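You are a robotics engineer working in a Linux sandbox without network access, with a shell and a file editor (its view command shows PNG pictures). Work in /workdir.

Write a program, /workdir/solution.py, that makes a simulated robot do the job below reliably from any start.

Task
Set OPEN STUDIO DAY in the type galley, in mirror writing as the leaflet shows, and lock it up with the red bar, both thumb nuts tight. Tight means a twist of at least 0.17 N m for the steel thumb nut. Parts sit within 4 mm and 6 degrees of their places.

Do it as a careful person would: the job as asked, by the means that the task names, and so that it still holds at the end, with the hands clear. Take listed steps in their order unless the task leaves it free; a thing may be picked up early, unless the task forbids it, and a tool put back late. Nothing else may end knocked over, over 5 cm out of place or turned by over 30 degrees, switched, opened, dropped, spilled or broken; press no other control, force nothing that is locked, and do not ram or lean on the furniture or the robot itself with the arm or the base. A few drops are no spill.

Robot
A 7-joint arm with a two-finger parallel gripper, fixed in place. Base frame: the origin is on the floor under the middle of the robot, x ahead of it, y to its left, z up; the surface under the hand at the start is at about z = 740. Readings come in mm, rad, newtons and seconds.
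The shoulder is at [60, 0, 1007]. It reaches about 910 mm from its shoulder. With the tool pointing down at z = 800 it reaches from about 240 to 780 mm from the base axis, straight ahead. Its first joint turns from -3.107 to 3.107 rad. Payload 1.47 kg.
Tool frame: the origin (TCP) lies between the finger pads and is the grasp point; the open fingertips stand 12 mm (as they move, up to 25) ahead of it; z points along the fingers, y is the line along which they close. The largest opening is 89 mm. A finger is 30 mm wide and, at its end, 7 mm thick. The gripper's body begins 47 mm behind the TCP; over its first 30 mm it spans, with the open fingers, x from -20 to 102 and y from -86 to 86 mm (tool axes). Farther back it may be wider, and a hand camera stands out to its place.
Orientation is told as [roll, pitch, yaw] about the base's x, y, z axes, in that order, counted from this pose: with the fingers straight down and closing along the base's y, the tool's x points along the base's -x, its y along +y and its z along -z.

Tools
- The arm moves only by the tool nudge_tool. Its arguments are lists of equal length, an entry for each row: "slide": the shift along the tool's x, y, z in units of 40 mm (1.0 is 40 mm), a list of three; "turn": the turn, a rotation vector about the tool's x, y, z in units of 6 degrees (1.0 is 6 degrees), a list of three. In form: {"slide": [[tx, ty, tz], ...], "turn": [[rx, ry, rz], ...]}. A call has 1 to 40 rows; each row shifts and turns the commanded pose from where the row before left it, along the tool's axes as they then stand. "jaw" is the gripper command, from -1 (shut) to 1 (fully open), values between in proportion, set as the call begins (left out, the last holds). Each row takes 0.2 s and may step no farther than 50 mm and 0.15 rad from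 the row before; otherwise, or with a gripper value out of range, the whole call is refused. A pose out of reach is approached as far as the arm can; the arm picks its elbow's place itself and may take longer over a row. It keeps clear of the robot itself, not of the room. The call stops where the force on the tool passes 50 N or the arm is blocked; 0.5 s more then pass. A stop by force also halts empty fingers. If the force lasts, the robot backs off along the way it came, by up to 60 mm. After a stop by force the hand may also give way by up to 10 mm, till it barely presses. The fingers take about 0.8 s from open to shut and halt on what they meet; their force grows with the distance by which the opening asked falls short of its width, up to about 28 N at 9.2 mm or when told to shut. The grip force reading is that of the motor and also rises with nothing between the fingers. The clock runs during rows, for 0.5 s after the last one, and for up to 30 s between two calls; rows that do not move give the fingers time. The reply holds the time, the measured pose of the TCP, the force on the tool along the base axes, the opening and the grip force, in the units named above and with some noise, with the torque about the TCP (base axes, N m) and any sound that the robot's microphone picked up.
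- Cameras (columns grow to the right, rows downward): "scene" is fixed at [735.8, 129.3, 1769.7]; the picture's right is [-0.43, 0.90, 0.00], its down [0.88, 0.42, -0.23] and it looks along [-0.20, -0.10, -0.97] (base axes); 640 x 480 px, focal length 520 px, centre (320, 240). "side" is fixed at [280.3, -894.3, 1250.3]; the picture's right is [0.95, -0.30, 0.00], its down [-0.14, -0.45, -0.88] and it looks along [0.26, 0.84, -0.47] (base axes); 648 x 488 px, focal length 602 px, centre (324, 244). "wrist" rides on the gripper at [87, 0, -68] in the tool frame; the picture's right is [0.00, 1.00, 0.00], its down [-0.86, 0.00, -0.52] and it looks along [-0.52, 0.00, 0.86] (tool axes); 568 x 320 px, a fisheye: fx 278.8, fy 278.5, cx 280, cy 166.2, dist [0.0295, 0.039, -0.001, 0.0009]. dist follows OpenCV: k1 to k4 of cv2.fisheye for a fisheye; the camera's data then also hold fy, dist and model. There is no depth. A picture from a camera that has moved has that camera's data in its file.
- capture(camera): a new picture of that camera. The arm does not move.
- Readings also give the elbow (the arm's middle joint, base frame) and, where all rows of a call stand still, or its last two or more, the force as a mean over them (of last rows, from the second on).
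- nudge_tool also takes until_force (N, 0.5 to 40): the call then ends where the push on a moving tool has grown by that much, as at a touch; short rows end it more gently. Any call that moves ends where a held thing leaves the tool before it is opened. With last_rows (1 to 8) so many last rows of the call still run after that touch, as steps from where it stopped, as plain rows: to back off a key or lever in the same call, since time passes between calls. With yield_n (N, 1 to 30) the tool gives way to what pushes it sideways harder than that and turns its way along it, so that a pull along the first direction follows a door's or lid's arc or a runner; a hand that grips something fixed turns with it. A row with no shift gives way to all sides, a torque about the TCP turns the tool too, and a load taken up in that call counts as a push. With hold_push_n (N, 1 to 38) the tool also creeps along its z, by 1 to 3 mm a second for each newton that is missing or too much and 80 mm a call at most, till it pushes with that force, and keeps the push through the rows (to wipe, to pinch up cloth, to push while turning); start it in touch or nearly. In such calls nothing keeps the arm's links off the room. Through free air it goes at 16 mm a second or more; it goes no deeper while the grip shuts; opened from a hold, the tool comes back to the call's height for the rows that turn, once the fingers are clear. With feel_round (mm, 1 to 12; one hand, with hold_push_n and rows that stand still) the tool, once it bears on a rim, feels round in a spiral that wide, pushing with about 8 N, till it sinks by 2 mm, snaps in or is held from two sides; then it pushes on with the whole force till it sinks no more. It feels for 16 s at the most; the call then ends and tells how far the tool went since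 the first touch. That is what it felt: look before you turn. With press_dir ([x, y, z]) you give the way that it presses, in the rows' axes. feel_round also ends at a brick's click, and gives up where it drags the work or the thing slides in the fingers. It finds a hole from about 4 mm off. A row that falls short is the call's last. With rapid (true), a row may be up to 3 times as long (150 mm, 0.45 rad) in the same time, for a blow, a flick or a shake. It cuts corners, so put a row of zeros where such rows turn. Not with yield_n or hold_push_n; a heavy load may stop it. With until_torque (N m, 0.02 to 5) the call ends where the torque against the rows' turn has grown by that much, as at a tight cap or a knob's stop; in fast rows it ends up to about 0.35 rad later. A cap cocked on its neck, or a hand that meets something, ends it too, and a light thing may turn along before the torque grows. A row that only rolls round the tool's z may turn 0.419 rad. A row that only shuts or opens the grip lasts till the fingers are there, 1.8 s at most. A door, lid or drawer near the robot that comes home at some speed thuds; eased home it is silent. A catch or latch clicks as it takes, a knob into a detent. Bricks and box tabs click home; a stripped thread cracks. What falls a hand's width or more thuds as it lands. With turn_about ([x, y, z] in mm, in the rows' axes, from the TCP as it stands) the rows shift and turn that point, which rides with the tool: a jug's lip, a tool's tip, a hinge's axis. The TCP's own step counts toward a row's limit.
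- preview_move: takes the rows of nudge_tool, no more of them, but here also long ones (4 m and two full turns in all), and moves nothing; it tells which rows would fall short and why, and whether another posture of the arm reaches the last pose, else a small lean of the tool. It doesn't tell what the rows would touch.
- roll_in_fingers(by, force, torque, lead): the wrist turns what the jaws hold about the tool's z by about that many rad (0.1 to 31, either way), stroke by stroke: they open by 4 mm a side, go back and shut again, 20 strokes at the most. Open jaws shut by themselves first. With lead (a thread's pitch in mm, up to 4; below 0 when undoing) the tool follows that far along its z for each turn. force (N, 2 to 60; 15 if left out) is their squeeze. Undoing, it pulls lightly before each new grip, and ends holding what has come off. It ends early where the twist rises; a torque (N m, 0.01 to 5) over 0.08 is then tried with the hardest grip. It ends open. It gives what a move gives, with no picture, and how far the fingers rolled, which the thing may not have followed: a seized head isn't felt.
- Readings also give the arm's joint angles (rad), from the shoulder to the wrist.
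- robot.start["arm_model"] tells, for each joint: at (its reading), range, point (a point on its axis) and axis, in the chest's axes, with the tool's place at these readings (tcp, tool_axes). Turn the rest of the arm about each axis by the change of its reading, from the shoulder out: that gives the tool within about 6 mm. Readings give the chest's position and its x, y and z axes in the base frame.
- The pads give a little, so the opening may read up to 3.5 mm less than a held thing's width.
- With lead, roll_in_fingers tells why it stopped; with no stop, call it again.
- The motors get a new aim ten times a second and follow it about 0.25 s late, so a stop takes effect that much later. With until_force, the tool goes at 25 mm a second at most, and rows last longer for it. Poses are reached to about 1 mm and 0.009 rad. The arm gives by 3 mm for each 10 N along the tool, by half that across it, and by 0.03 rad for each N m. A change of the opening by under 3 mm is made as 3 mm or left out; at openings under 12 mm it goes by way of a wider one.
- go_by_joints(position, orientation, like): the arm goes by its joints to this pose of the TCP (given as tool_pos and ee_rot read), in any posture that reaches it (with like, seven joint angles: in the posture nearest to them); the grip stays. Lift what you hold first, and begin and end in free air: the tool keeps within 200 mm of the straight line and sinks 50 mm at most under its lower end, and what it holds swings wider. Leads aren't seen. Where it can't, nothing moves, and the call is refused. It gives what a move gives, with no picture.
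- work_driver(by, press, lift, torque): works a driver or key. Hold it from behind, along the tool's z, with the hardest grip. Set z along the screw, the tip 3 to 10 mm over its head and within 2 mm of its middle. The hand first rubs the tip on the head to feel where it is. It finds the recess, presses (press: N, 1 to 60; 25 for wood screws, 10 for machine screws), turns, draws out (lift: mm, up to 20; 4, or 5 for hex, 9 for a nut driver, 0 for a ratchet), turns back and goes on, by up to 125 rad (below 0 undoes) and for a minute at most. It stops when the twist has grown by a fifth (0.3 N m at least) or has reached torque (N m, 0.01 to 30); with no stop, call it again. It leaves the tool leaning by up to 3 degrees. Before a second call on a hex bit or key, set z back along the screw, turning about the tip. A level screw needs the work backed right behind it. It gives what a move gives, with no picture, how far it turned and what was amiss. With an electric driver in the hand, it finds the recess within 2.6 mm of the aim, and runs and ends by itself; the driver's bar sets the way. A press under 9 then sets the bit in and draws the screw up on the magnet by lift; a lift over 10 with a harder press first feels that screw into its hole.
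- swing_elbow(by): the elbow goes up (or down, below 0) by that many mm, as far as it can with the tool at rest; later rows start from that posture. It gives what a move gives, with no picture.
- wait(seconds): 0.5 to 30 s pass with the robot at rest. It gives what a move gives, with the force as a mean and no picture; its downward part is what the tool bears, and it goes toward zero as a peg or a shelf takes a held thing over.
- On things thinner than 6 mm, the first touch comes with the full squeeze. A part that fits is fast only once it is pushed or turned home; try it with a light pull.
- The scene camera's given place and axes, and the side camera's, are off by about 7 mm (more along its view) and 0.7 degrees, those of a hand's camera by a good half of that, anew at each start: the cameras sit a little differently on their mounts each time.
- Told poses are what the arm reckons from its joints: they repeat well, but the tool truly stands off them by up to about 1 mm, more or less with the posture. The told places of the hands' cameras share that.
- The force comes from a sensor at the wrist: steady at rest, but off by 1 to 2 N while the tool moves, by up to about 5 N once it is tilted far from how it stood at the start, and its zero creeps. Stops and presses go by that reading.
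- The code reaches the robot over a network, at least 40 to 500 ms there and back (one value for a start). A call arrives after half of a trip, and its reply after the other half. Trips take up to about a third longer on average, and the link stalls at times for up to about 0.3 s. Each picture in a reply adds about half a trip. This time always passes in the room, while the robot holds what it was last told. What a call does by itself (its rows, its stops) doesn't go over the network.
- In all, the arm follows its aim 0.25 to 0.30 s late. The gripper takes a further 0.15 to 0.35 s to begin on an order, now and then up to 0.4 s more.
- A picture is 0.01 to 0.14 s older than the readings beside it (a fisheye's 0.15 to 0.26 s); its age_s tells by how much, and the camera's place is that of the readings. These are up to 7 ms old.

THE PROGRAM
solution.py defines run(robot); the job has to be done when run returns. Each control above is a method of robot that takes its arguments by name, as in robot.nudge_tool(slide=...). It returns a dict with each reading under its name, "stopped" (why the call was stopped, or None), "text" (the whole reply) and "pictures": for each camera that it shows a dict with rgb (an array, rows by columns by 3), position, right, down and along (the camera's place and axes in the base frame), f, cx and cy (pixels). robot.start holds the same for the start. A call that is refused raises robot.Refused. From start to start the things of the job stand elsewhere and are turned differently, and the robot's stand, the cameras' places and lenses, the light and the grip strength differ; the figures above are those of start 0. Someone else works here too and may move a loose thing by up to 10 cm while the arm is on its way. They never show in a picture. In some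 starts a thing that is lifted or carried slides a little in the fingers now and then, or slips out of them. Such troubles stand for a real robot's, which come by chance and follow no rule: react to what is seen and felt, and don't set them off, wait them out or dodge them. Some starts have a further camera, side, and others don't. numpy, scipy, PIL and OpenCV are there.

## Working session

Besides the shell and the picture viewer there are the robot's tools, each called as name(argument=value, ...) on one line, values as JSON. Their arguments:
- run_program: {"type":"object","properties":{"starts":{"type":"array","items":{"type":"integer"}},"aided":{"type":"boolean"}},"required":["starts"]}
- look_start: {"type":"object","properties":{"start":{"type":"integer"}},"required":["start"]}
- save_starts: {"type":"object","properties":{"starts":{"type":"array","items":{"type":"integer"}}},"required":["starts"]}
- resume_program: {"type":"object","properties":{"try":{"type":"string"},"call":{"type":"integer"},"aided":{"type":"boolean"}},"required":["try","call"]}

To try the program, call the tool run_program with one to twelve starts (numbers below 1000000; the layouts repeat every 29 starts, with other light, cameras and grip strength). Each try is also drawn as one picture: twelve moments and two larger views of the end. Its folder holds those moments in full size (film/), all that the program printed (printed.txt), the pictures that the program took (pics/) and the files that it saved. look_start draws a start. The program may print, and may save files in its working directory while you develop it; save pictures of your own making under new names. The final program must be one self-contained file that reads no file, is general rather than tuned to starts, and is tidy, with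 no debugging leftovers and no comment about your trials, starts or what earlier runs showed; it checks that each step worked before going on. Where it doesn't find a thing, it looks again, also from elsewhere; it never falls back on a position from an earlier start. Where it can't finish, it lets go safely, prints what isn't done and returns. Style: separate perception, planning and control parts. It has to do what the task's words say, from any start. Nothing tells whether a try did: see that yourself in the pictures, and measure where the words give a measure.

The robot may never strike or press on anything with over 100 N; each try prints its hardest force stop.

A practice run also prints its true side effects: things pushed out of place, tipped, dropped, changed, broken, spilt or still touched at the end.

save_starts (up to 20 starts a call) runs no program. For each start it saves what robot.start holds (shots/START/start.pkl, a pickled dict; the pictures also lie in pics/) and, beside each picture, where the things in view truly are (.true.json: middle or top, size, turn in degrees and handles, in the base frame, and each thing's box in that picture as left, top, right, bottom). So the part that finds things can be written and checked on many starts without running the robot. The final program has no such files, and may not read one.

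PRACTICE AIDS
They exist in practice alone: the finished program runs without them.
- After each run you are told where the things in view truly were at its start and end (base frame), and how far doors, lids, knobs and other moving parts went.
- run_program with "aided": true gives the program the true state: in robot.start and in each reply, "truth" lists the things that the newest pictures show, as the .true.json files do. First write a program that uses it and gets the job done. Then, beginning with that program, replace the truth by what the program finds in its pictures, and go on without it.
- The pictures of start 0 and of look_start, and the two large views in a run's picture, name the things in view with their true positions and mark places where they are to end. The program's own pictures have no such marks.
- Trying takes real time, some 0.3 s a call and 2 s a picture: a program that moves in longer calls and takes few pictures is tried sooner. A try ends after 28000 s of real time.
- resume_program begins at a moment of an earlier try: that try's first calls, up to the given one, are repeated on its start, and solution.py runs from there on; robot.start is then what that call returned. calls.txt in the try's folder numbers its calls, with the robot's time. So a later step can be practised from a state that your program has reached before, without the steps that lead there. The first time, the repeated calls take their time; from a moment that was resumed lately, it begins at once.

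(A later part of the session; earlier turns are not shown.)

```bash
cd /workdir && cat src/30_views.py src/32_fitting.py src/34_search.py
```

```text
# =============================================================================
# Perception: pictures
# =============================================================================

LUMA = np.float32([0.3, 0.55, 0.15])
HUES = {WOOD: (24, 15, 0.3), BROWN: (60, 15, 0.24), RED: (88, 14, 0.6), BRASS: (8, 9, 0.5), MAT: (-80, 30, 0.12)}
STANDS_OUT = np.zeros((len(MATERIALS), 3), np.float32)
STANDS_OUT[[WOOD, INK, BROWN, RED, BRASS, MAT, DARK]] = [
    [1, 0, -1], [-1, 0, 1], [0.72, -1, 0], [0.8, -1, 0], [0.5, 0.5, -1], [-1, 0.5, -0.5], -LUMA]
EDGE_BINS = 8


def ramp(value, low, high):
    return np.clip((value - low) / (high - low), 0, 1)


def blur(image, sigma):
    return cv2.GaussianBlur(image, (0, 0), sigma)


def sample(image, uv):
    uv = uv.astype(np.float32)
    return cv2.remap(image, uv[..., 0], uv[..., 1], cv2.INTER_LINEAR, borderMode=cv2.BORDER_REPLICATE)


def likeness(colour, material):
    """From 0 to 1: how well each pixel's hue and saturation suit a coloured material."""
    logs = np.log(colour + 6)
    red, yellow = logs[..., 0] - logs[..., 1], logs[..., 1] - logs[..., 2]
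    hue, spread, saturation = HUES[material]
    miss = (np.degrees(np.arctan2(red, yellow)) - hue) / spread
    return np.exp(-0.25 * miss ** 4) * ramp(np.hypot(red, yellow), saturation / 2, saturation)


class Camera:
    """A lens, its white balance, and its place on whatever carries it."""

    def __init__(self, picture, carrier):
        self.focal = np.array([picture["f"], picture.get("fy", picture["f"])])
        self.centre = np.array([picture["cx"], picture["cy"]])
        self.distortion = picture.get("dist")
        self.size = np.array(picture["rgb"].shape[1::-1])
        axes = Rotation.from_matrix(np.array([picture[key] for key in ("right", "down", "along")]).T)
        self.mount = carrier.inverse() @ Pose(axes.as_matrix(), picture["position"])
        pixels = picture["rgb"].reshape(-1, 3).astype(np.float32) + 1
        pixels = pixels[pixels.max(1) < 250]
        pale = pixels[pixels.min(1) >= np.percentile(pixels.min(1), 75)]
        self.balance = np.median(pale[:, 1:2] / pale, 0)

    def _spread(self, angle):
        """Distance from the picture's centre, in focal lengths, of a ray at this angle."""
        if self.distortion is None:
            return np.tan(np.minimum(angle, 1.5))
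        return angle * np.polyval([*self.distortion[::-1], 1], angle * angle)

    def project(self, points):
        off_axis = np.hypot(points[..., 0], points[..., 1]) + 1e-9
        spread = self._spread(np.arctan2(off_axis, points[..., 2]))
        return points[..., :2] * (spread / off_axis)[..., None] * self.focal + self.centre

    def rays(self):
        plane = (np.stack(np.meshgrid(*map(np.arange, self.size)), -1) - self.centre) / self.focal
        angles = np.linspace(0, 1.4, 500)
        angle = np.interp(np.linalg.norm(plane, axis=-1), self._spread(angles), angles)
        return np.dstack([unit(plane) * np.sin(angle)[..., None], np.cos(angle)])


@dataclass(eq=False)
class Body:
    shape: Shape
    pose: Pose

    @property
    def name(self):
        return self.shape.name

    @property
    def corners(self):
        return self.pose(self.shape.corners)


class View:
    """One picture, with the pose of the tool and the opening of the hand when it was taken."""

    def __init__(self, camera, picture, tool=None, opening=None):
        self.camera, self.tool, self.opening = camera, tool or Pose(), opening
        self.colour = picture["rgb"].astype(np.float32) * camera.balance
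        self._evidence = {}

    @property
    def pose(self):
        return self.tool @ self.camera.mount

    def project(self, points):
        return self.camera.project(self.pose.local(points))

    def render(self, body, margin=0):
        """The window of the picture round a body, with the body's depth and material there."""
        shares = np.array(list(itertools.product(np.linspace(0, 1, 5), repeat=3)))
        uv = self.project(body.pose(body.shape.low + body.shape.size * shares))
        low = np.clip(uv.min(0) - 2 - margin, 0, self.camera.size).astype(int)
        high = np.clip(uv.max(0) + 3 + margin, 0, self.camera.size).astype(int)
        window = np.s_[low[1]:high[1], low[0]:high[0]]
        eye, rays = body.pose.inverse() @ self.pose, self.camera.rays[window]
        depth, material = body.shape.trace(eye.p, rays.reshape(-1, 3) @ eye.R.T)
        return window, depth.reshape(rays.shape[:2]), material.reshape(rays.shape[:2])

    def depths(self, bodies, margin):
        """Distance to the nearest of the bodies at each pixel, their outlines grown by a margin."""
        nearest = np.full(self.colour.shape[:2], 1e6, np.float32)
        for body in bodies:
            window, depth, _ = self.render(body)
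            nearest[window] = np.minimum(nearest[window], depth)
        return cv2.erode(nearest, np.ones((2 * margin + 1,) * 2, np.uint8))

    def hand_depth(self):
        return self.depths([] if self.opening is None else [Body(fingers(self.opening), self.tool)], 2)

    def shows(self, points):
        """Which points lie within the picture and are not behind the hand."""
        uv, depth = self.project(points), self.hand_depth
        pixel = np.clip(np.rint(uv), 0, self.camera.size - 1).astype(int)
        inside = np.all((uv > 2) & (uv < self.camera.size - 3), -1)
        return inside & (depth[pixel[..., 1], pixel[..., 0]] > np.linalg.norm(points - self.pose.p, axis=-1))

    def evidence(self, material):
        """From -1 to 1: how much each pixel speaks for a material."""
        if material not in self._evidence:
            self._evidence[material] = self._weigh(material).astype(np.float32)
        return self._evidence[material]

    def _weigh(self, material):
        colour = blur(self.colour, 0.6)
        if material in (WOOD, INK):
            wooden = likeness(colour, WOOD)
            yellow = np.maximum(colour[..., 0] - colour[..., 2], 0)
            nearby = cv2.dilate(yellow * (wooden > 0.5), np.ones((17, 17), np.uint8))
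            share = yellow / (nearby + 3)
            if material == WOOD:
                return 2 * wooden * ramp(share, 0.2, 0.5) - 1
            return 1.6 * (1 - ramp(share, 0.3, 0.7)) * (1 - likeness(colour, MAT)) * (nearby > 8) - 1
        if material in HUES:
            return 2 * likeness(colour, material) - 1
        if material == STEEL:
            return 0.3 - 0.65 * (np.max([self.evidence(coloured) for coloured in HUES], 0) + 1)
        luma, size = colour @ LUMA, 19 if material == DARK else 61
        surroundings = cv2.morphologyEx(luma, cv2.MORPH_CLOSE, np.ones((size, size), np.uint8))
        dark = 1 - ramp(luma / (surroundings + 1), 0.6, 0.9)
        return {DARK: 2 * dark - 1, PRINT: dark, PAPER: -0.5 * dark}[material]


# =============================================================================
# Perception: fitting a model's edges to pictures
# =============================================================================

FREE = np.eye(6)
SLIDING = FREE[:, [0, 1, 5]]


def visible_edges(view, body, others=()):
    """The body's edge samples that the view should show."""
    edges, eye = body.shape.edges, body.pose.local(view.pose.p)
    back = unit(eye - edges["point"])
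    edges = edges[np.minimum(dot(back, edges["face"]), dot(back, edges["other"])) > edges["margin"]]
    if body.name != "finger marks":
        edges = edges[view.shows(body.pose(edges["point"]))]
    ray = body.pose(edges["point"]) - view.pose.p
    distance, ray = np.linalg.norm(ray, axis=1), unit(ray)
    clear = body.shape.trace(eye, ray @ body.pose.R)[0] > distance - 2.0
    towards = unit(body.pose.p - view.pose.p)
    for other in others:
        aside = length(np.cross(other.pose.p - view.pose.p, towards))
        if other is not body and aside < other.shape.radius + body.shape.radius:
            clear &= other.shape.trace(other.pose.local(view.pose.p), ray @ other.pose.R)[0] > distance - 1.0
    return edges[clear]


class EdgeMatch:
    """Where a view shows a body's edges, looking `reach` pixels to either side of each."""

    def __init__(self, view, body, reach, others=()):
        self.view, self.body, self.reach = view, body, reach
        self.edges = edges = visible_edges(view, body, others)
        if len(edges) == 0:
            return
        uv = view.project(body.pose(edges["point"]))
        along = unit(view.project(body.pose(edges["point"] + 0.1 * edges["along"])) - uv)
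        self.outward = along[:, ::-1] * [1, -1]
        offsets = np.arange(-reach - 1.5, reach + 1.6, 0.5)
        line = uv[:, None] + offsets[:, None] * self.outward[:, None]
        profile = (sample(view.colour, line + 0.7 * along[:, None])
                   + sample(view.colour, line - 0.7 * along[:, None])) / 2
        step, offsets = profile[:, :-4] - profile[:, 4:], offsets[2:-2]
        size = np.linalg.norm(step, axis=2)
        expected = ramp(dot(step, STANDS_OUT[edges["material"]][:, None]) / (size + 1), 0.0, 0.15)
        size *= np.where(STANDS_OUT[edges["material"]].any(1)[:, None], expected, 1)
        contrast = size / (30 + profile.mean((1, 2)))[:, None]
        before, here, after = contrast[:, :-2], contrast[:, 1:-1], contrast[:, 2:]
        merit = np.sqrt(here) * ((here >= before) & (here > after)) / (1 + (offsets[1:-1] / reach) ** 2)
        best = np.arange(len(edges)), merit.argmax(1)
        vertex = (before - after)[best] / np.minimum((before - 2 * here + after)[best], -1e-6)
        self.found = uv + self.outward * (offsets[1:-1][best[1]] + 0.25 * np.clip(vertex, -1, 1))[:, None]
        self.strength = ramp(here[best], 0.04, 0.2) * (merit[best] > 0)

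    def misses(self):
        return dot(self.view.project(self.body.pose(self.edges["point"])) - self.found, self.outward)

    def equations(self):
        """Weighted misses, and their slopes for a twist of the body and for one of the camera."""
        camera, points = self.view.pose, self.body.pose(self.edges["point"])
        local = camera.local(points)
        uv = self.view.camera.project(local + 0.01 * np.eye(4)[:, None, 1:])
        miss = dot(uv[0] - self.found, self.outward)
        slope = dot(uv[1:] - uv[0], self.outward).T / 0.01
        weight = np.sqrt(self.strength * self.edges["weight"] / (1 + (miss / (0.3 * self.reach)) ** 2))
        slope *= weight[:, None]
        in_base = slope @ camera.R.T
        return (miss * weight, np.c_[in_base, np.cross(points - self.body.pose.p, in_base)],
                -np.c_[slope, np.cross(local, slope)])


def match_edges(views, body, reach, others=()):
    matches = [EdgeMatch(view, body, reach, others) for view in views]
    return [match for match in matches if len(match.edges)]


def twisted(pose, twist):
    return pose.turned(twist[3:]).shifted(twist[:3])


def stiffness(radius):
    """A weak pull toward the present pose, so that what the pictures leave open stays put."""
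    return np.diag([0.3] * 3 + [0.1 * radius ** 2] * 3)


def fit(body, views, freedom=FREE, reaches=(6, 4, 2.5, 2), others=(), anchor=None):
    """Moves the body, within its freedom, until its edges lie on those in the pictures.

    An anchor is a pose that draws the body back, with the pull's strength along each freedom.
    """
    home, strength = anchor or (body.pose, np.zeros(freedom.shape[1]))
    for reach in reaches:
        matches = match_edges(views, body, reach, others)
        for _ in range(2 if matches else 0):
            miss, slope, _ = map(np.concatenate, zip(*(match.equations() for match in matches)))
            drift = freedom.T @ np.r_[body.pose.p - home.p, rotation_vector(body.pose.R @ home.R.T)]
            normal = freedom.T @ (slope.T @ slope + stiffness(body.shape.radius)) @ freedom + np.diag(strength)
            pull = freedom.T @ slope.T @ miss + strength * drift
            body.pose = twisted(body.pose, -freedom @ np.linalg.solve(normal, pull))
    return body


def edge_support(body, views, others=()):
    """The share of the body's edges that the pictures bear out, and how many were in sight."""
    matches = match_edges(views, body, 2, others)
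    count = sum(match.edges["weight"].sum() for match in matches)
    support = sum(np.sum(match.edges["weight"] * match.strength * np.exp(-(match.misses() / 0.9) ** 2))
                  for match in matches)
    return support / max(count, 1), count


def refit(body, views, freedom, others, starts=((0,) * 6,), anchor=None):
    """The best of the fits from some twists of a body, with the share and number of its edges borne out."""
    fits = []
    for twist in np.array(starts, float):
        trial = fit(Body(body.shape, twisted(body.pose, twist)), views, freedom, (8, 5, 3, 2), others, anchor)
        support, count = edge_support(trial, views, others)
        fits.append(((support - 0.3) * count - 0.04 * length(trial.pose.p - body.pose.p), trial.pose, support, count))
    return max(fits, key=lambda found: found[0])[1:]


def calibrate(camera, bodies, views, reaches):
    """Adjusts the camera's mount together with the bodies; the fingertips tie it to the tool."""
    for reach in reaches:
        groups = [match_edges(views, body, reach, bodies) for body in bodies]
        tips = [match for view in views
                for match in match_edges([view], Body(finger_marks(view.opening), view.tool), 2 * reach)]
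        for _ in range(2):
            normal, pull, steps = stiffness(150), np.zeros(6), []
            for match in tips:
                miss, _, slope = match.equations()
                normal, pull = normal + slope.T @ slope, pull + slope.T @ miss
            for body, matches in zip(bodies, groups):
                if matches:
                    miss, own, slope = map(np.concatenate, zip(*(match.equations() for match in matches)))
                    step = np.linalg.solve(own.T @ own + stiffness(body.shape.radius), own.T @ np.c_[miss, slope])
                    normal, pull = normal + slope.T @ (slope - own @ step[:, 1:]), pull + slope.T @ (miss - own @ step[:, 0])
                    steps.append((body, step))
            twist = -np.linalg.solve(normal, pull)
            camera.mount = camera.mount @ twisted(Pose(), twist)
            for body, step in steps:
                body.pose = twisted(body.pose, -step @ np.r_[1, twist])


# =============================================================================
# Perception: searching pictures for a shape
# =============================================================================


def unexplained_pixels(views, bodies):
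    """For each view, 1 where it shows neither the hand nor one of the bodies. Of the galley only brass counts."""
    masks, galleys = {}, [body for body in bodies if body.shape is GALLEY]
    for view in views:
        taken = np.minimum(view.depths([body for body in bodies if body not in galleys], 1), view.hand_depth) < 1e5
        if galleys:
            taken |= (view.depths(galleys, 1) < 1e5) & (cv2.dilate(view.evidence(BRASS), np.ones((5, 5))) > -0.3)
        masks[view] = np.float32(~taken)
    return masks


def colour_support(body, views, unexplained):
    """The area over which the pictures bear out the body's colours, and its whole area in them."""
    support = total = 0.0
    for view in views:
        window, _, materials = view.render(body)
        area = unexplained[view][window] * (length(body.pose.p - view.pose.p) / view.camera.focal[0]) ** 2
        for material in set(np.unique(materials)) - {PLAIN}:
            support += np.sum((area * view.evidence(material)[window])[materials == material])
            total += np.sum(area[materials == material])
    return support, max(total, 1.0)


def best_views(views, place, count, radius):
    """The views that show a place well: near, steep, whole, and from different sides."""
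    rim, chosen = np.vstack([place + ring(8) * radius, place]), []
    shown = {view: view.shows(rim).mean() for view in views}
    views = [view for view in views if shown[view] > 0.3]

    def worth(view):
        back = view.pose.p - place
        apart = min([angle_between(back, other.pose.p - place) for other in chosen], default=1)
        return shown[view] ** 2 * unit(back)[2] / length(back) * (0.5 + min(apart, 0.5))

    while views and len(chosen) < count:
        chosen.append(max(views, key=worth))
        views.remove(chosen[-1])
    return chosen


def log_gradient(colour, sigma):
    logs = blur(np.log(colour + 25), sigma)
    dx, dy = cv2.Sobel(logs, -1, 1, 0) / 8, cv2.Sobel(logs, -1, 0, 1) / 8
    return dx, dy, np.sqrt(dot(dx, dx) + dot(dy, dy)) + 1e-6


class Patch:
    """Views laid onto a level square round a place, so that many poses can be tried at once."""

    def __init__(self, views, unexplained, centre, half, cell):
        self.views, self.unexplained, self.centre, self.cell = views, unexplained, np.array(centre), cell
        self.middle = math.ceil(half / cell)
        steps = np.arange(-self.middle, self.middle + 1) * cell
        self.points = self.centre + np.dstack([*np.meshgrid(steps, steps), np.zeros((len(steps),) * 2)])
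        self.pixels = {view: view.project(self.points).astype(np.float32) for view in views}
        self.open = {view: np.all((uv > 2) & (uv < view.camera.size - 3), -1) * sample(unexplained[view], uv)
                     for view, uv in self.pixels.items()}
        self._layers = {}

    def layer(self, view, channel):
        """A view's evidence for a material or, in the channels after those, for edges of one direction."""
        if (view, channel) not in self._layers:
            if channel in MATERIALS:
                layer = blur(sample(view.evidence(channel), self.pixels[view]), 0.6)
            else:
                way = (channel - len(MATERIALS)) * math.pi / EDGE_BINS
                dx, dy, size = log_gradient(sample(view.colour, self.pixels[view]), 0.7)
                across = np.linalg.norm(dy * math.cos(way) - dx * math.sin(way), axis=2)
                edge = blur(ramp(size, 0.015, 0.08) * (across / size) ** 8, 0.7)
                layer = edge - blur(edge, 5)
            self._layers[view, channel] = layer * self.open[view]
        return self._layers[view, channel]

    def _roundness(self, view):
        """High where colourless edges run all ways within a nut's breadth."""
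        dx, dy, size = log_gradient(view.colour, 0.9)
        usable = cv2.erode(self.unexplained[view], np.ones((5, 5))) * (blur(view.evidence(STEEL), 1.5) > -0.6)
        weight = usable * ramp(size, 0.012, 0.09) / size ** 2
        xx, xy, yy = (blur(sample(weight * dot(a, b), self.pixels[view]), 7 / self.cell)
                      for a, b in ((dx, dx), (dx, dy), (dy, dy)))
        return np.sqrt(np.maximum((xx + yy) / 2 - np.hypot((xx - yy) / 2, xy), 0))

    def spots(self, material, size, least):
        """Places where the views agree on something of a material and size, the clearest first."""
        total, count = 0, 0.3
        for view in self.views:
            weight = self.open[view] * ramp(unit(view.pose.p - self.points)[..., 2], 0.45, 0.7)
            total += weight * (self._roundness(view) if material == STEEL else (self.layer(view, material) + 1) / 2)
            count += weight
        height = blur(total / count, size / self.cell)
        peaks = (height >= cv2.dilate(height, np.ones((9, 9)))) & (height > least)
        return self.points[peaks][np.argsort(-height[peaks])]

    def _cells(self, points, R, p, eye):
        """Where the eye sees a shape's points on the square for each pose, in cells from its middle."""
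        rays = points @ R.transpose(0, 2, 1) + (p - eye)[:, None]
        return (rays * ((self.centre[2] - eye[2]) / rays[..., 2:]) + eye - self.centre)[..., :2] / self.cell

    def _marks(self, shape, R, p, eye):
        """For each pose, the cells, channels and weights of the marks that the eye should see."""
        back = unit(np.einsum("oji,oj->oi", R, eye - p))
        points, normals, materials = shape.probes
        weights = np.maximum(back @ normals.T, 0) * shape.spacing ** 2
        channels = np.tile(materials, (len(R), 1))
        if shape.material == STEEL:
            edges = shape.edges
            seen = np.minimum(back @ edges["face"].T, back @ edges["other"].T) > edges["margin"]
            seen &= [shape.trace(edges["point"] + 60 * way, np.tile(-way, (len(edges), 1)))[0] > 58 for way in back]
            run = self._cells(edges["point"] + edges["along"], R, p, eye) - self._cells(edges["point"], R, p, eye)
            bins = np.rint(np.arctan2(run[..., 1], run[..., 0]) / math.pi * EDGE_BINS).astype(int) % EDGE_BINS
            points, channels = np.vstack([points, edges["point"]]), np.hstack([channels, len(MATERIALS) + bins])
            weights = np.hstack([weights, 28.0 * seen * edges["weight"]])
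        chosen = np.argsort(-weights, 1)[:, :(weights > 0).sum(1).max()]
        return (self._cells(points[chosen], R, p, eye), np.take_along_axis(channels, chosen, 1),
                np.take_along_axis(weights, chosen, 1).astype(np.float32))

    def search(self, shape, R, p, reach, stride, count):
        """Shifts the poses (R, p) over a level grid, and gives the best few as bodies with scores."""
        side, steps = 2 * self.middle + 1, int(reach / (stride * self.cell))
        shifts = stride * np.array(list(itertools.product(range(-steps, steps + 1), repeat=2)))
        limit, jumps = self.middle - steps * stride, np.int32(shifts @ [1, side])[:, None]
        scores = np.zeros((len(R), len(shifts)), np.float32)
        for view in self.views:
            cells, channels, weights = self._marks(shape, R, p, view.pose.p)
            used = np.unique(channels)
            layers = np.stack([self.layer(view, channel) for channel in used]).ravel()
            cells = np.clip(np.rint(cells), -limit, limit) + self.middle
            first = np.int32((np.searchsorted(used, channels) * side + cells[..., 1]) * side + cells[..., 0])
            for rows in np.array_split(np.arange(len(R)), 1 + first.size * len(shifts) // 500000):
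                scores[rows] += (layers.take(first[rows, None] + jumps) @ weights[rows, :, None])[..., 0]
        return [(scores[i].max(), Body(shape, Pose(R[i], p[i] + np.r_[shifts[scores[i].argmax()] * self.cell, 0])))
                for i in np.argsort(-scores.max(1))[:count]]
```

```bash
cd /workdir && cat src/36_bench.py
```

```text
# =============================================================================
# Perception: the bench and what lies on it
# =============================================================================

# Parts that are told apart together: their shapes, and the size and clearness of their spots.
FAMILIES = [([BAR], 20, 0.12), ([NARROW_QUAD, WIDE_QUAD, REGLET], 9, 0.25), (LETTERS, 8, 0.2), ([NUT], 2, 0.15)]


def spins(count, span=math.tau, first=0.0):
    return np.array([rotation(Z * (first + span * i / count)) for i in range(count)])


@functools.cache
def lies(shape):
    """The ways that a part may lie, as rotations: flat, leaning on something, or toppled."""
    if shape is NUT:
        leaning = [spin @ rotation(X * lean) for lean in (0.4, 0.8, 1.2, 1.57, 1.9, 2.7) for spin in spins(18)]
        return np.array([np.eye(3), rotation(X * math.pi), *leaning])
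    span = math.pi if len(symmetries(shape)) > 1 else math.tau
    turns = spins(round(span * max(4, shape.radius / 5)), span)
    if shape.radius > 60:
        tilts = [rotation(Y * lean) @ rotation(X * roll) for lean in (-0.1, 0, 0.1) for roll in (-0.5, 0, 0.5, 1.57)]
    else:
        tilts = [np.eye(3), rotation(X * math.pi), *map(rotation, [*ring(6) * 0.42, *ring(4) * 0.9, *ring(4) * 1.57])]
    return np.array([turn @ tilt for turn in turns for tilt in tilts])


def twins(body, shape):
    """The distinct poses in which a shape fills about the same box as a body does."""
    turns = []
    for turn in QUARTER_TURNS:
        alike = any(np.allclose(turn @ same, known) for same in symmetries(shape) for known in turns)
        if not alike and np.abs(np.abs(turn) @ shape.size - body.shape.size).max() < 6:
            turns.append(turn)
    return [Body(shape, body.pose @ Pose(turn)) for turn in turns]


def rest_height(shape, R):
    """How high a shape's origin stands over its lowest point."""
    if shape is NUT:
        lean = math.hypot(R[2, 0], R[2, 1])
        return max(drum.radius * lean - R[2, 2] * z for drum in shape.solids for z in (drum.low[2], drum.high[2]))
    return -(shape.corners @ R[2]).min()


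def upper_face(R):
    """The axis of a part, with its sign, that points most nearly up."""
    axis = np.argmax(np.abs(R[2]))
    return np.eye(3)[axis] * np.sign(R[2, axis])


def wrongness(shape, up):
    """How many quarter turns a part is from standing as it must, given its axis that points up."""
    return min(round(angle_between(same @ up, Z) / (math.pi / 2)) for same in symmetries(shape))


@dataclass(eq=False)
class Reading:
    """One way to explain a spot in the pictures."""
    body: Body
    score: float
    edges: float
    sound: bool


@dataclass(eq=False)
class Part(Body):
    views: list
    readings: dict = field(default_factory=dict)
    flat: bool = False
    slot: Slot = None
    home: bool = False
    inspected: bool = False

    @property
    def doubtful(self):
        """Whether the part should be seen from nearer before it is taken."""
        if self.inspected:
            return False
        own = self.readings[self.name]
        rival = max((reading.score for reading in self.readings.values() if reading is not own), default=0)
        return not self.flat or wrongness(self.shape, upper_face(self.pose.R)) > 0 or own.edges < 0.6 or rival > 0.9 * own.score


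class Bench:
    """What is known of the table and the things on it."""

    def __init__(self):
        self.table = NOMINAL_TABLE
        self.frame = self.galley = self.leaflet = None
        self.mats, self.parts = [], []

    @property
    def things(self):
        return [body for body in (*self.parts, self.galley, self.leaflet) if body]

    @property
    def missing(self):
        return collections.Counter(STOCK) - collections.Counter(part.name for part in self.parts)

    @property
    def set_parts(self):
        return sorted((part for part in self.parts if part.slot), key=lambda part: SLOTS.index(part.slot))

    @property
    def empty_slots(self):
        return [slot for slot in SLOTS if all(part.slot is not slot for part in self.parts)]

    def ground(self, points):
        """The height of the table, a mat or the galley's bed under each point."""
        heights = np.full(np.shape(points)[:-1], self.table)
        for body, thickness in [*((mat, MAT_THICKNESS) for mat in self.mats), (self.galley, BED_THICKNESS)]:
            heights[np.all(np.abs(body.pose.local(points))[..., :2] < body.shape.high[:2], -1)] += thickness
        return heights

    # ---- the large things

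    def _guess(self, shape, views, R, place, reach, cell, count=1):
        patch = Patch(views, unexplained_pixels(views, self.mats if shape is BOARD else []),
                      place + Z * shape.size[1] * R[0, 2, 1] / 3, reach + 1.5 * shape.radius, cell)
        return patch.search(shape, R, np.tile(place, (len(R), 1)), reach, 2, count)

    def find_mats(self, views, place, reach):
        """Finds the two mats. They give the bench's frame: x away from the robot, y along the bench."""
        self.mats = []
        for _ in range(2):
            middle = np.r_[place[:2], self.table + MAT_THICKNESS / 2]
            score, mat = self._guess(BOARD, views, spins(18, math.pi), middle, reach, 8)[0]
            if score < 0.03 * BOARD.size[0] * BOARD.size[1]:
                return False
            self.mats.append(fit(mat, views, SLIDING, (16, 10, 6, 4, 3)))
        a, b = (mat.pose.p for mat in self.mats)
        middle, away = np.r_[(a + b)[:2] / 2, self.table], np.cross(a - b, Z)
        self.frame = Pose(rotation(Z * bearing(away * np.sign(away @ middle))), middle)
        return length(a - b) > 400

    def find_leaflet(self, views):
        """Finds the leaflet behind the galley or, once it is known, where it stands more exactly."""
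        if self.leaflet:
            start, swing, steps = self.leaflet.pose, 0.16, [(32, 3), (8, 2)]
        else:
            start = self.frame @ Pose(rotation(Z * -math.pi / 2) @ rotation(X * LEAFLET_LEAN), [200, 0, 0])
            swing, steps = 1.0, [(170, 4), (50, 3)]
        R, place = spins(round(swing / 0.02), swing, -swing / 2) @ start.R, start.p
        for reach, cell in steps:
            self.leaflet = self._guess(LEAFLET, views, R, place, reach, cell)[0][1]
            place = self.leaflet.pose.p

    def find_galley(self, views, place, reach):
        place = np.r_[place[:2], self.table + BED_THICKNESS]
        views = best_views(views, place, 5, 100)
        guesses = [fit(body, views, SLIDING, (10, 6, 4, 3), self.parts)
                   for _, body in self._guess(GALLEY, views, spins(72), place, reach, 3, 8)]
        best = max(guesses, key=lambda body: edge_support(body, views, self.parts)[0])
        if edge_support(best, views, self.parts)[0] < 0.35:
            return False
        self._move_galley(best.pose)
        return True

    def _move_galley(self, pose):
        for part in self.parts:
            if part.slot:
                part.pose = pose @ self.galley.pose.inverse() @ part.pose
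        self.galley = Body(GALLEY, pose)

    def track_galley(self, views):
        """Follows small shifts of the galley. False if it is not where it was, None if the views miss it."""
        galley = fit(Body(GALLEY, self.galley.pose), views, SLIDING, (6, 3, 2, 1.5), self.parts)
        support, count = edge_support(galley, views, self.parts)
        log("galley", support, count, self.galley.pose.local(galley.pose.p)[:2], self.galley.pose.distance(galley.pose)[1])
        if count < 25:
            return None
        if support > 0.35:
            self._move_galley(galley.pose)
        return bool(support > 0.35)

    def calibrate(self, camera, views, reaches):
        """Brings the camera's mount, the table's height and all poses into agreement."""
        bodies = [self.galley, *self.parts]
        calibrate(camera, bodies, views, reaches)
        lows = [body.pose.p[2] - rest_height(body.shape, body.pose.R) for body in self.parts if body.flat]
        rises = [low - self.ground(body.pose.p) for low, body in zip(lows, filter(lambda b: b.flat, self.parts))]
        rise = np.median([self.galley.pose.p[2] - BED_THICKNESS - self.table, *rises])
        self.table += rise
        self.frame = self.frame.shifted(Z * rise)
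        level = Pose(rotation(Z * bearing(self.galley.pose.R[:, 0])), np.r_[self.galley.pose.p[:2], self.table + BED_THICKNESS])
        self.galley = fit(Body(GALLEY, level), views, SLIDING, (2, 1.5), self.parts)
        for mat in self.mats:
            mat.pose = mat.pose.shifted(Z * rise)
            fit(mat, views, SLIDING, (6, 3, 2), self.parts)
        for part in self.parts:
            self._settle(part)

    # ---- the parts

    def find_parts(self, views, place, half):
        """Searches the square round a place for the parts that are missing."""
        for shapes, size, least in FAMILIES:
            tried = []
            while any(shape.name in self.missing for shape in shapes):
                unexplained = unexplained_pixels(views, self.things)
                patch = Patch(views, unexplained, np.r_[place[:2], self.table + 17], half, 2.5)
                spots = [spot for spot in patch.spots(shapes[0].material, size, least)
                         if self._on_bench(spot) and all(length(spot - old) > 8 for old in tried)]
                if not spots or len(tried) > 40:
                    break
                for spot in spots[:16]:
                    covered = any(np.all(np.abs(part.pose.local(spot)) < part.shape.high + 3) for part in self.parts)
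                    part = None if covered else self._read(shapes, spot, views, unexplained, [self.galley])
                    if part is None or length(part.pose.p - spot) < part.shape.radius:
                        tried.append(spot)
                    if part:
                        self.parts.append(part)
                        unexplained = unexplained_pixels(views, self.things)
                self._share_names(shapes)

    def find_perched_parts(self, views, place, half):
        """Searches for missing parts on top of those known ones that the views bear out least."""
        def support(part):
            return edge_support(part, best_views(views, part.pose.p, 3, 20), self.things)[0]

        unexplained = unexplained_pixels(views, [self.galley, self.leaflet])
        beneath = sorted((part for part in self.parts if length(part.pose.p - place) < half), key=support)[:5]
        spots = [part.pose([x, 0, 0]) + Z * 18 for part in beneath for x in spaced(part.shape.low[0], part.shape.high[0], 45)]
        spots = [spot for i, spot in enumerate(spots) if all(length(spot - other) > 25 for other in spots[:i])]
        for name in self.missing:
            found = [self._read([SHAPES[name]], spot, views, unexplained, self.things, 30) for spot in spots]
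            found = [part for part in found if part and part.readings[name].edges > 0.48]
            log("perched", name, [(part.pose.p, part.readings[name].edges, part.readings[name].score) for part in found])
            if found:
                self.parts.append(max(found, key=lambda part: part.readings[name].score))

    def _on_bench(self, spot):
        near = min(self.frame.local(mat.corners)[:, 0].min() for mat in self.mats)
        away, along, _ = self.frame.local(spot)
        return near - 70 < away < near + 560 and abs(along) < 640

    def _levels(self, place, supports):
        """The heights at which something may lie near a place: on the ground or on one of some things."""
        points = place + np.vstack([ring(8) * 20, ring(4) * 8])
        levels, above = list(np.unique(self.ground(points))), points + Z * 200
        for body in supports:
            depth, _ = body.shape.trace(body.pose.local(above), np.tile(-body.pose.R[2], (len(points), 1)))
            top = above[0, 2] - depth.min()
            if self.table < top < self.table + 50 and all(abs(top - level) > 5 for level in levels):
                levels.append(top)
        return levels

    def _read(self, shapes, place, views, unexplained, supports, reach=None):
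        """The part that best explains a spot, with how well each of the shapes would."""
        radius = max(shape.radius for shape in shapes)
        views = best_views(views, place, 4, min(radius, 30))
        if len(views) < 2:
            return None
        patch = Patch(views, unexplained, place, 2.7 * radius + 15 + (reach or 0), 1.0 if radius < 25 else 1.5)
        levels, guesses, runners_up = self._levels(place, supports), [], []
        for shape in shapes:
            R = np.repeat(lies(shape), len(levels), 0)
            p = np.array([[*place[:2], level + rest_height(shape, axes)] for axes, level in zip(R, itertools.cycle(levels))])
            stride = 1 if shape is NUT else 2 + (shape.radius > 60)
            best, *rest = patch.search(shape, R, p, max(reach or 12, shape.radius ** 2 / 100), stride, 16)
            guesses.append(best)
            runners_up += rest
        readings = {}

        def weigh(bodies):
            for body in bodies:
                reading = self._judge(fit(body, views, FREE, (4, 3, 2, 2), self.things), views, unexplained)
                if body.name not in readings or reading.score > readings[body.name].score:
                    readings[body.name] = reading
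            return max(readings.values(), key=lambda reading: reading.score)

        best = weigh(body for _, body in guesses + sorted(runners_up, key=lambda guess: -guess[0])[:15 if NUT in shapes else 7])
        if best.edges > 0.25:
            rivals = [twin for shape in shapes for twin in twins(best.body, shape)]
            best = weigh(sorted(rivals, key=lambda twin: -colour_support(twin, views[:2], unexplained)[0])[:8])
        return Part(best.body.shape, best.body.pose, views, readings) if best.sound else None

    def _judge(self, body, views, unexplained):
        colour, area = colour_support(body, views, unexplained)
        edges, count = edge_support(body, views, self.things)
        lift = body.pose.p[2] - rest_height(body.shape, body.pose.R) - self.table
        core = Body(block("core", np.maximum(body.shape.size - 14, 1), PLAIN), Pose())
        possible = -4 < lift < 42 and clearance([core], [body.pose], self.parts)[0] > 0
        enough = edges > 0.45 if body.shape is NUT else edges > 0.35 and colour > 0.2 * area
        score = (colour + (edges - 0.3) * 8 * count * body.shape.spacing) / len(views)
        return Reading(body, score if possible else min(score, 0), edges, possible and enough and count > 25)

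    def _share_names(self, shapes):
        """Gives each loose part of a family the name that suits it, no name more often than it is in stock."""
        names = collections.Counter(name for name in STOCK if SHAPES[name] in shapes)
        names = list((names - collections.Counter(part.name for part in self.parts if part.slot)).elements())
        loose = [part for part in self.parts if part.shape in shapes and not part.slot]
        scores = [[part.readings[name].score if name in part.readings else -1e6 for name in names] for part in loose]
        named = dict(zip(*linear_sum_assignment(-np.reshape(scores, (len(loose), len(names))))))
        for index, part in enumerate(loose):
            if index not in named or names[named[index]] not in part.readings:
                self.parts.remove(part)
                continue
            body = part.readings[names[named[index]]].body
            if body.shape is not part.shape:
                part.shape, part.pose = body.shape, body.pose
            self._settle(part)

    def _settle(self, part):
        """If a part all but lies flat on the ground under it, fits it as doing so."""
        shape, pose = part.shape, part.pose
        tilt = rotation_between(pose.R @ upper_face(pose.R), Z)
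        level = Pose(tilt @ pose.R, np.r_[pose.p[:2], self.ground(pose.p) + rest_height(shape, tilt @ pose.R)])
        part.flat = np.abs(level(shape.corners) - part.corners)[:, 2].max() < 3.0
        if part.flat:
            part.pose = level
            fit(part, part.views, SLIDING, (3, 2), self.things)

    # ---- keeping track

    def confirm(self, part, views):
        """Fits a part to fresh views. False if they do not show it about where it was, None if they miss it."""
        others = [thing for thing in self.things if thing is not part]
        along = np.r_[part.pose.R[:, 0], 0, 0, 0]
        starts = [along * by for by in (range(-48, 49, 6) if part.shape.radius > 60 and not part.slot else [0])]
        if part.flat:
            pose, edges, count = refit(part, views, SLIDING, others, starts)
        else:
            pose = refit(part, [*views, *part.views], FREE, others, starts)[0]
            edges, count = edge_support(Body(part.shape, pose), views, others)
        colour, area = colour_support(Body(part.shape, pose), views, unexplained_pixels(views, self._near(part, others)))
        log("confirm", part.name, part.flat, edges, count, colour / area, area, part.pose.distance(pose))
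        if count < 20:
            return None
        if edges < (0.3 if part.slot else 0.42) or (part.shape is not NUT and area > 100 and colour < 0.15 * area):
            return False
        part.pose = pose
        return True

    @staticmethod
    def _near(part, bodies):
        return [body for body in bodies if body.shape is not LEAFLET and body.shape is not GALLEY
                and length(body.pose.p - part.pose.p) < body.shape.radius + part.shape.radius + 15]

    def review(self, views, parts):
        """Brings those of some parts that the views show up to date, and forgets those that are gone."""
        for part in [part for part in parts if not self.is_enclosed(part)]:
            near = [view for view in best_views(views, part.pose.p, 3, min(part.shape.radius, 30))
                    if length(view.pose.p - part.pose.p) < 380]
            if near and self.confirm(part, near) is False:
                self.parts.remove(part)
            elif part.home and self.offset(part)[0][1] < -3.5:
                part.home = False

    def is_enclosed(self, part):
        """Whether a set part is held fast by one of a later line."""
        return bool(part.slot) and any(other.home and other.slot.line > part.slot.line for other in self.parts)

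    def read_again(self, part, views):
        """Reads a part anew from near views; it is forgotten if they do not show it."""
        self.parts.remove(part)
        shapes = next(shapes for shapes, _, _ in FAMILIES if part.shape in shapes)
        found = self._read(shapes, part.pose.p, views, unexplained_pixels(views, self.things), [self.galley])
        if found:
            self.parts.append(found)
            self._share_names(shapes)

    def held_pose(self, part, view):
        """Where a picture shows a part that should be between the fingers; None if it does not.

        One picture tells little about distance, so the part counts as having slid only on clear evidence.
        """
        x, y, z = view.tool.R.T
        none, others = np.zeros(3), [thing for thing in self.things if thing is not part]
        freedom = np.array([[*x, *none], [*z, *none], [*none, *y], [*none, *z]]).T
        firmness = 1 / np.array([0.5, 3.0, 0.06, 0.01]) ** 2
        pose, edges, count = refit(part, [view], freedom, others, anchor=(part.pose, 10 * firmness))
        tilt = 3 / part.shape.radius
        for slides, hold in ((itertools.product([0], (0, 3, 6), (0, -tilt, tilt), [0]), 2.0),
                             (itertools.product((0, -5, 5, -10, 10), (0, -4, 4, 8), np.arange(-3, 4) * 1.5 * tilt, [0]), 0.02)):
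            slid = refit(part, [view], freedom, others, [freedom @ slide for slide in slides], (part.pose, hold * firmness))
            log("held", part.name, edges, "slid", slid[1], count, view.tool.local(slid[0].p) - view.tool.local(part.pose.p), rotation_vector(slid[0].R @ part.pose.R.T) @ view.tool.R)
            if slid[1] > edges + 0.05:
                pose, edges, count = slid
            if edges > 0.42:
                break
        return pose if edges > 0.33 and count > 15 else None

    def offset(self, part, slot=None):
        """How far a part is from its slot: a shift in the galley's frame, and an angle."""
        pose, place = self.galley.pose.inverse() @ part.pose, (slot or part.slot).place
        if part.shape is NUT:
            return pose.p - place, angle_between(pose.R[:, 2], Z)
        return pose.p - place, min(length(rotation_vector(pose.R @ same)) for same in symmetries(part.shape))

    def match_slots(self):
        """Counts a part as set if it stands in or before its slot and all earlier slots are filled."""
        def stands_in(part, slot):
            (x, y, z), angle = self.offset(part, slot)
            room = 6 if slot.line >= len(FORME) else 48
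            return abs(x) < 4.5 and -room < y < 4.5 and -3 < z < (9 if part.shape is NUT else 3) and angle < 0.12

        gap = False
        for slot in SLOTS:
            part = next((part for part in self.parts if part.slot is slot), None)
            if part and (gap or not stands_in(part, slot)) and not (part.home or self.is_enclosed(part)):
                part.slot = None
            elif not part and not gap:
                for part in self.parts:
                    if part.shape is slot.shape and not part.slot and stands_in(part, slot):
                        part.slot = slot
                        break
            gap = gap or slot in self.empty_slots

    def strays(self):
        """Loose parts that lie in the galley or lean into it."""
        def intrudes(part):
            x, y, _ = self.galley.pose.local(part.pose(part.shape.probes[0])).T
            return np.any((np.abs(x) < 104) & (np.abs(y) < 92))
        return [part for part in self.parts if not part.slot and intrudes(part)]
```

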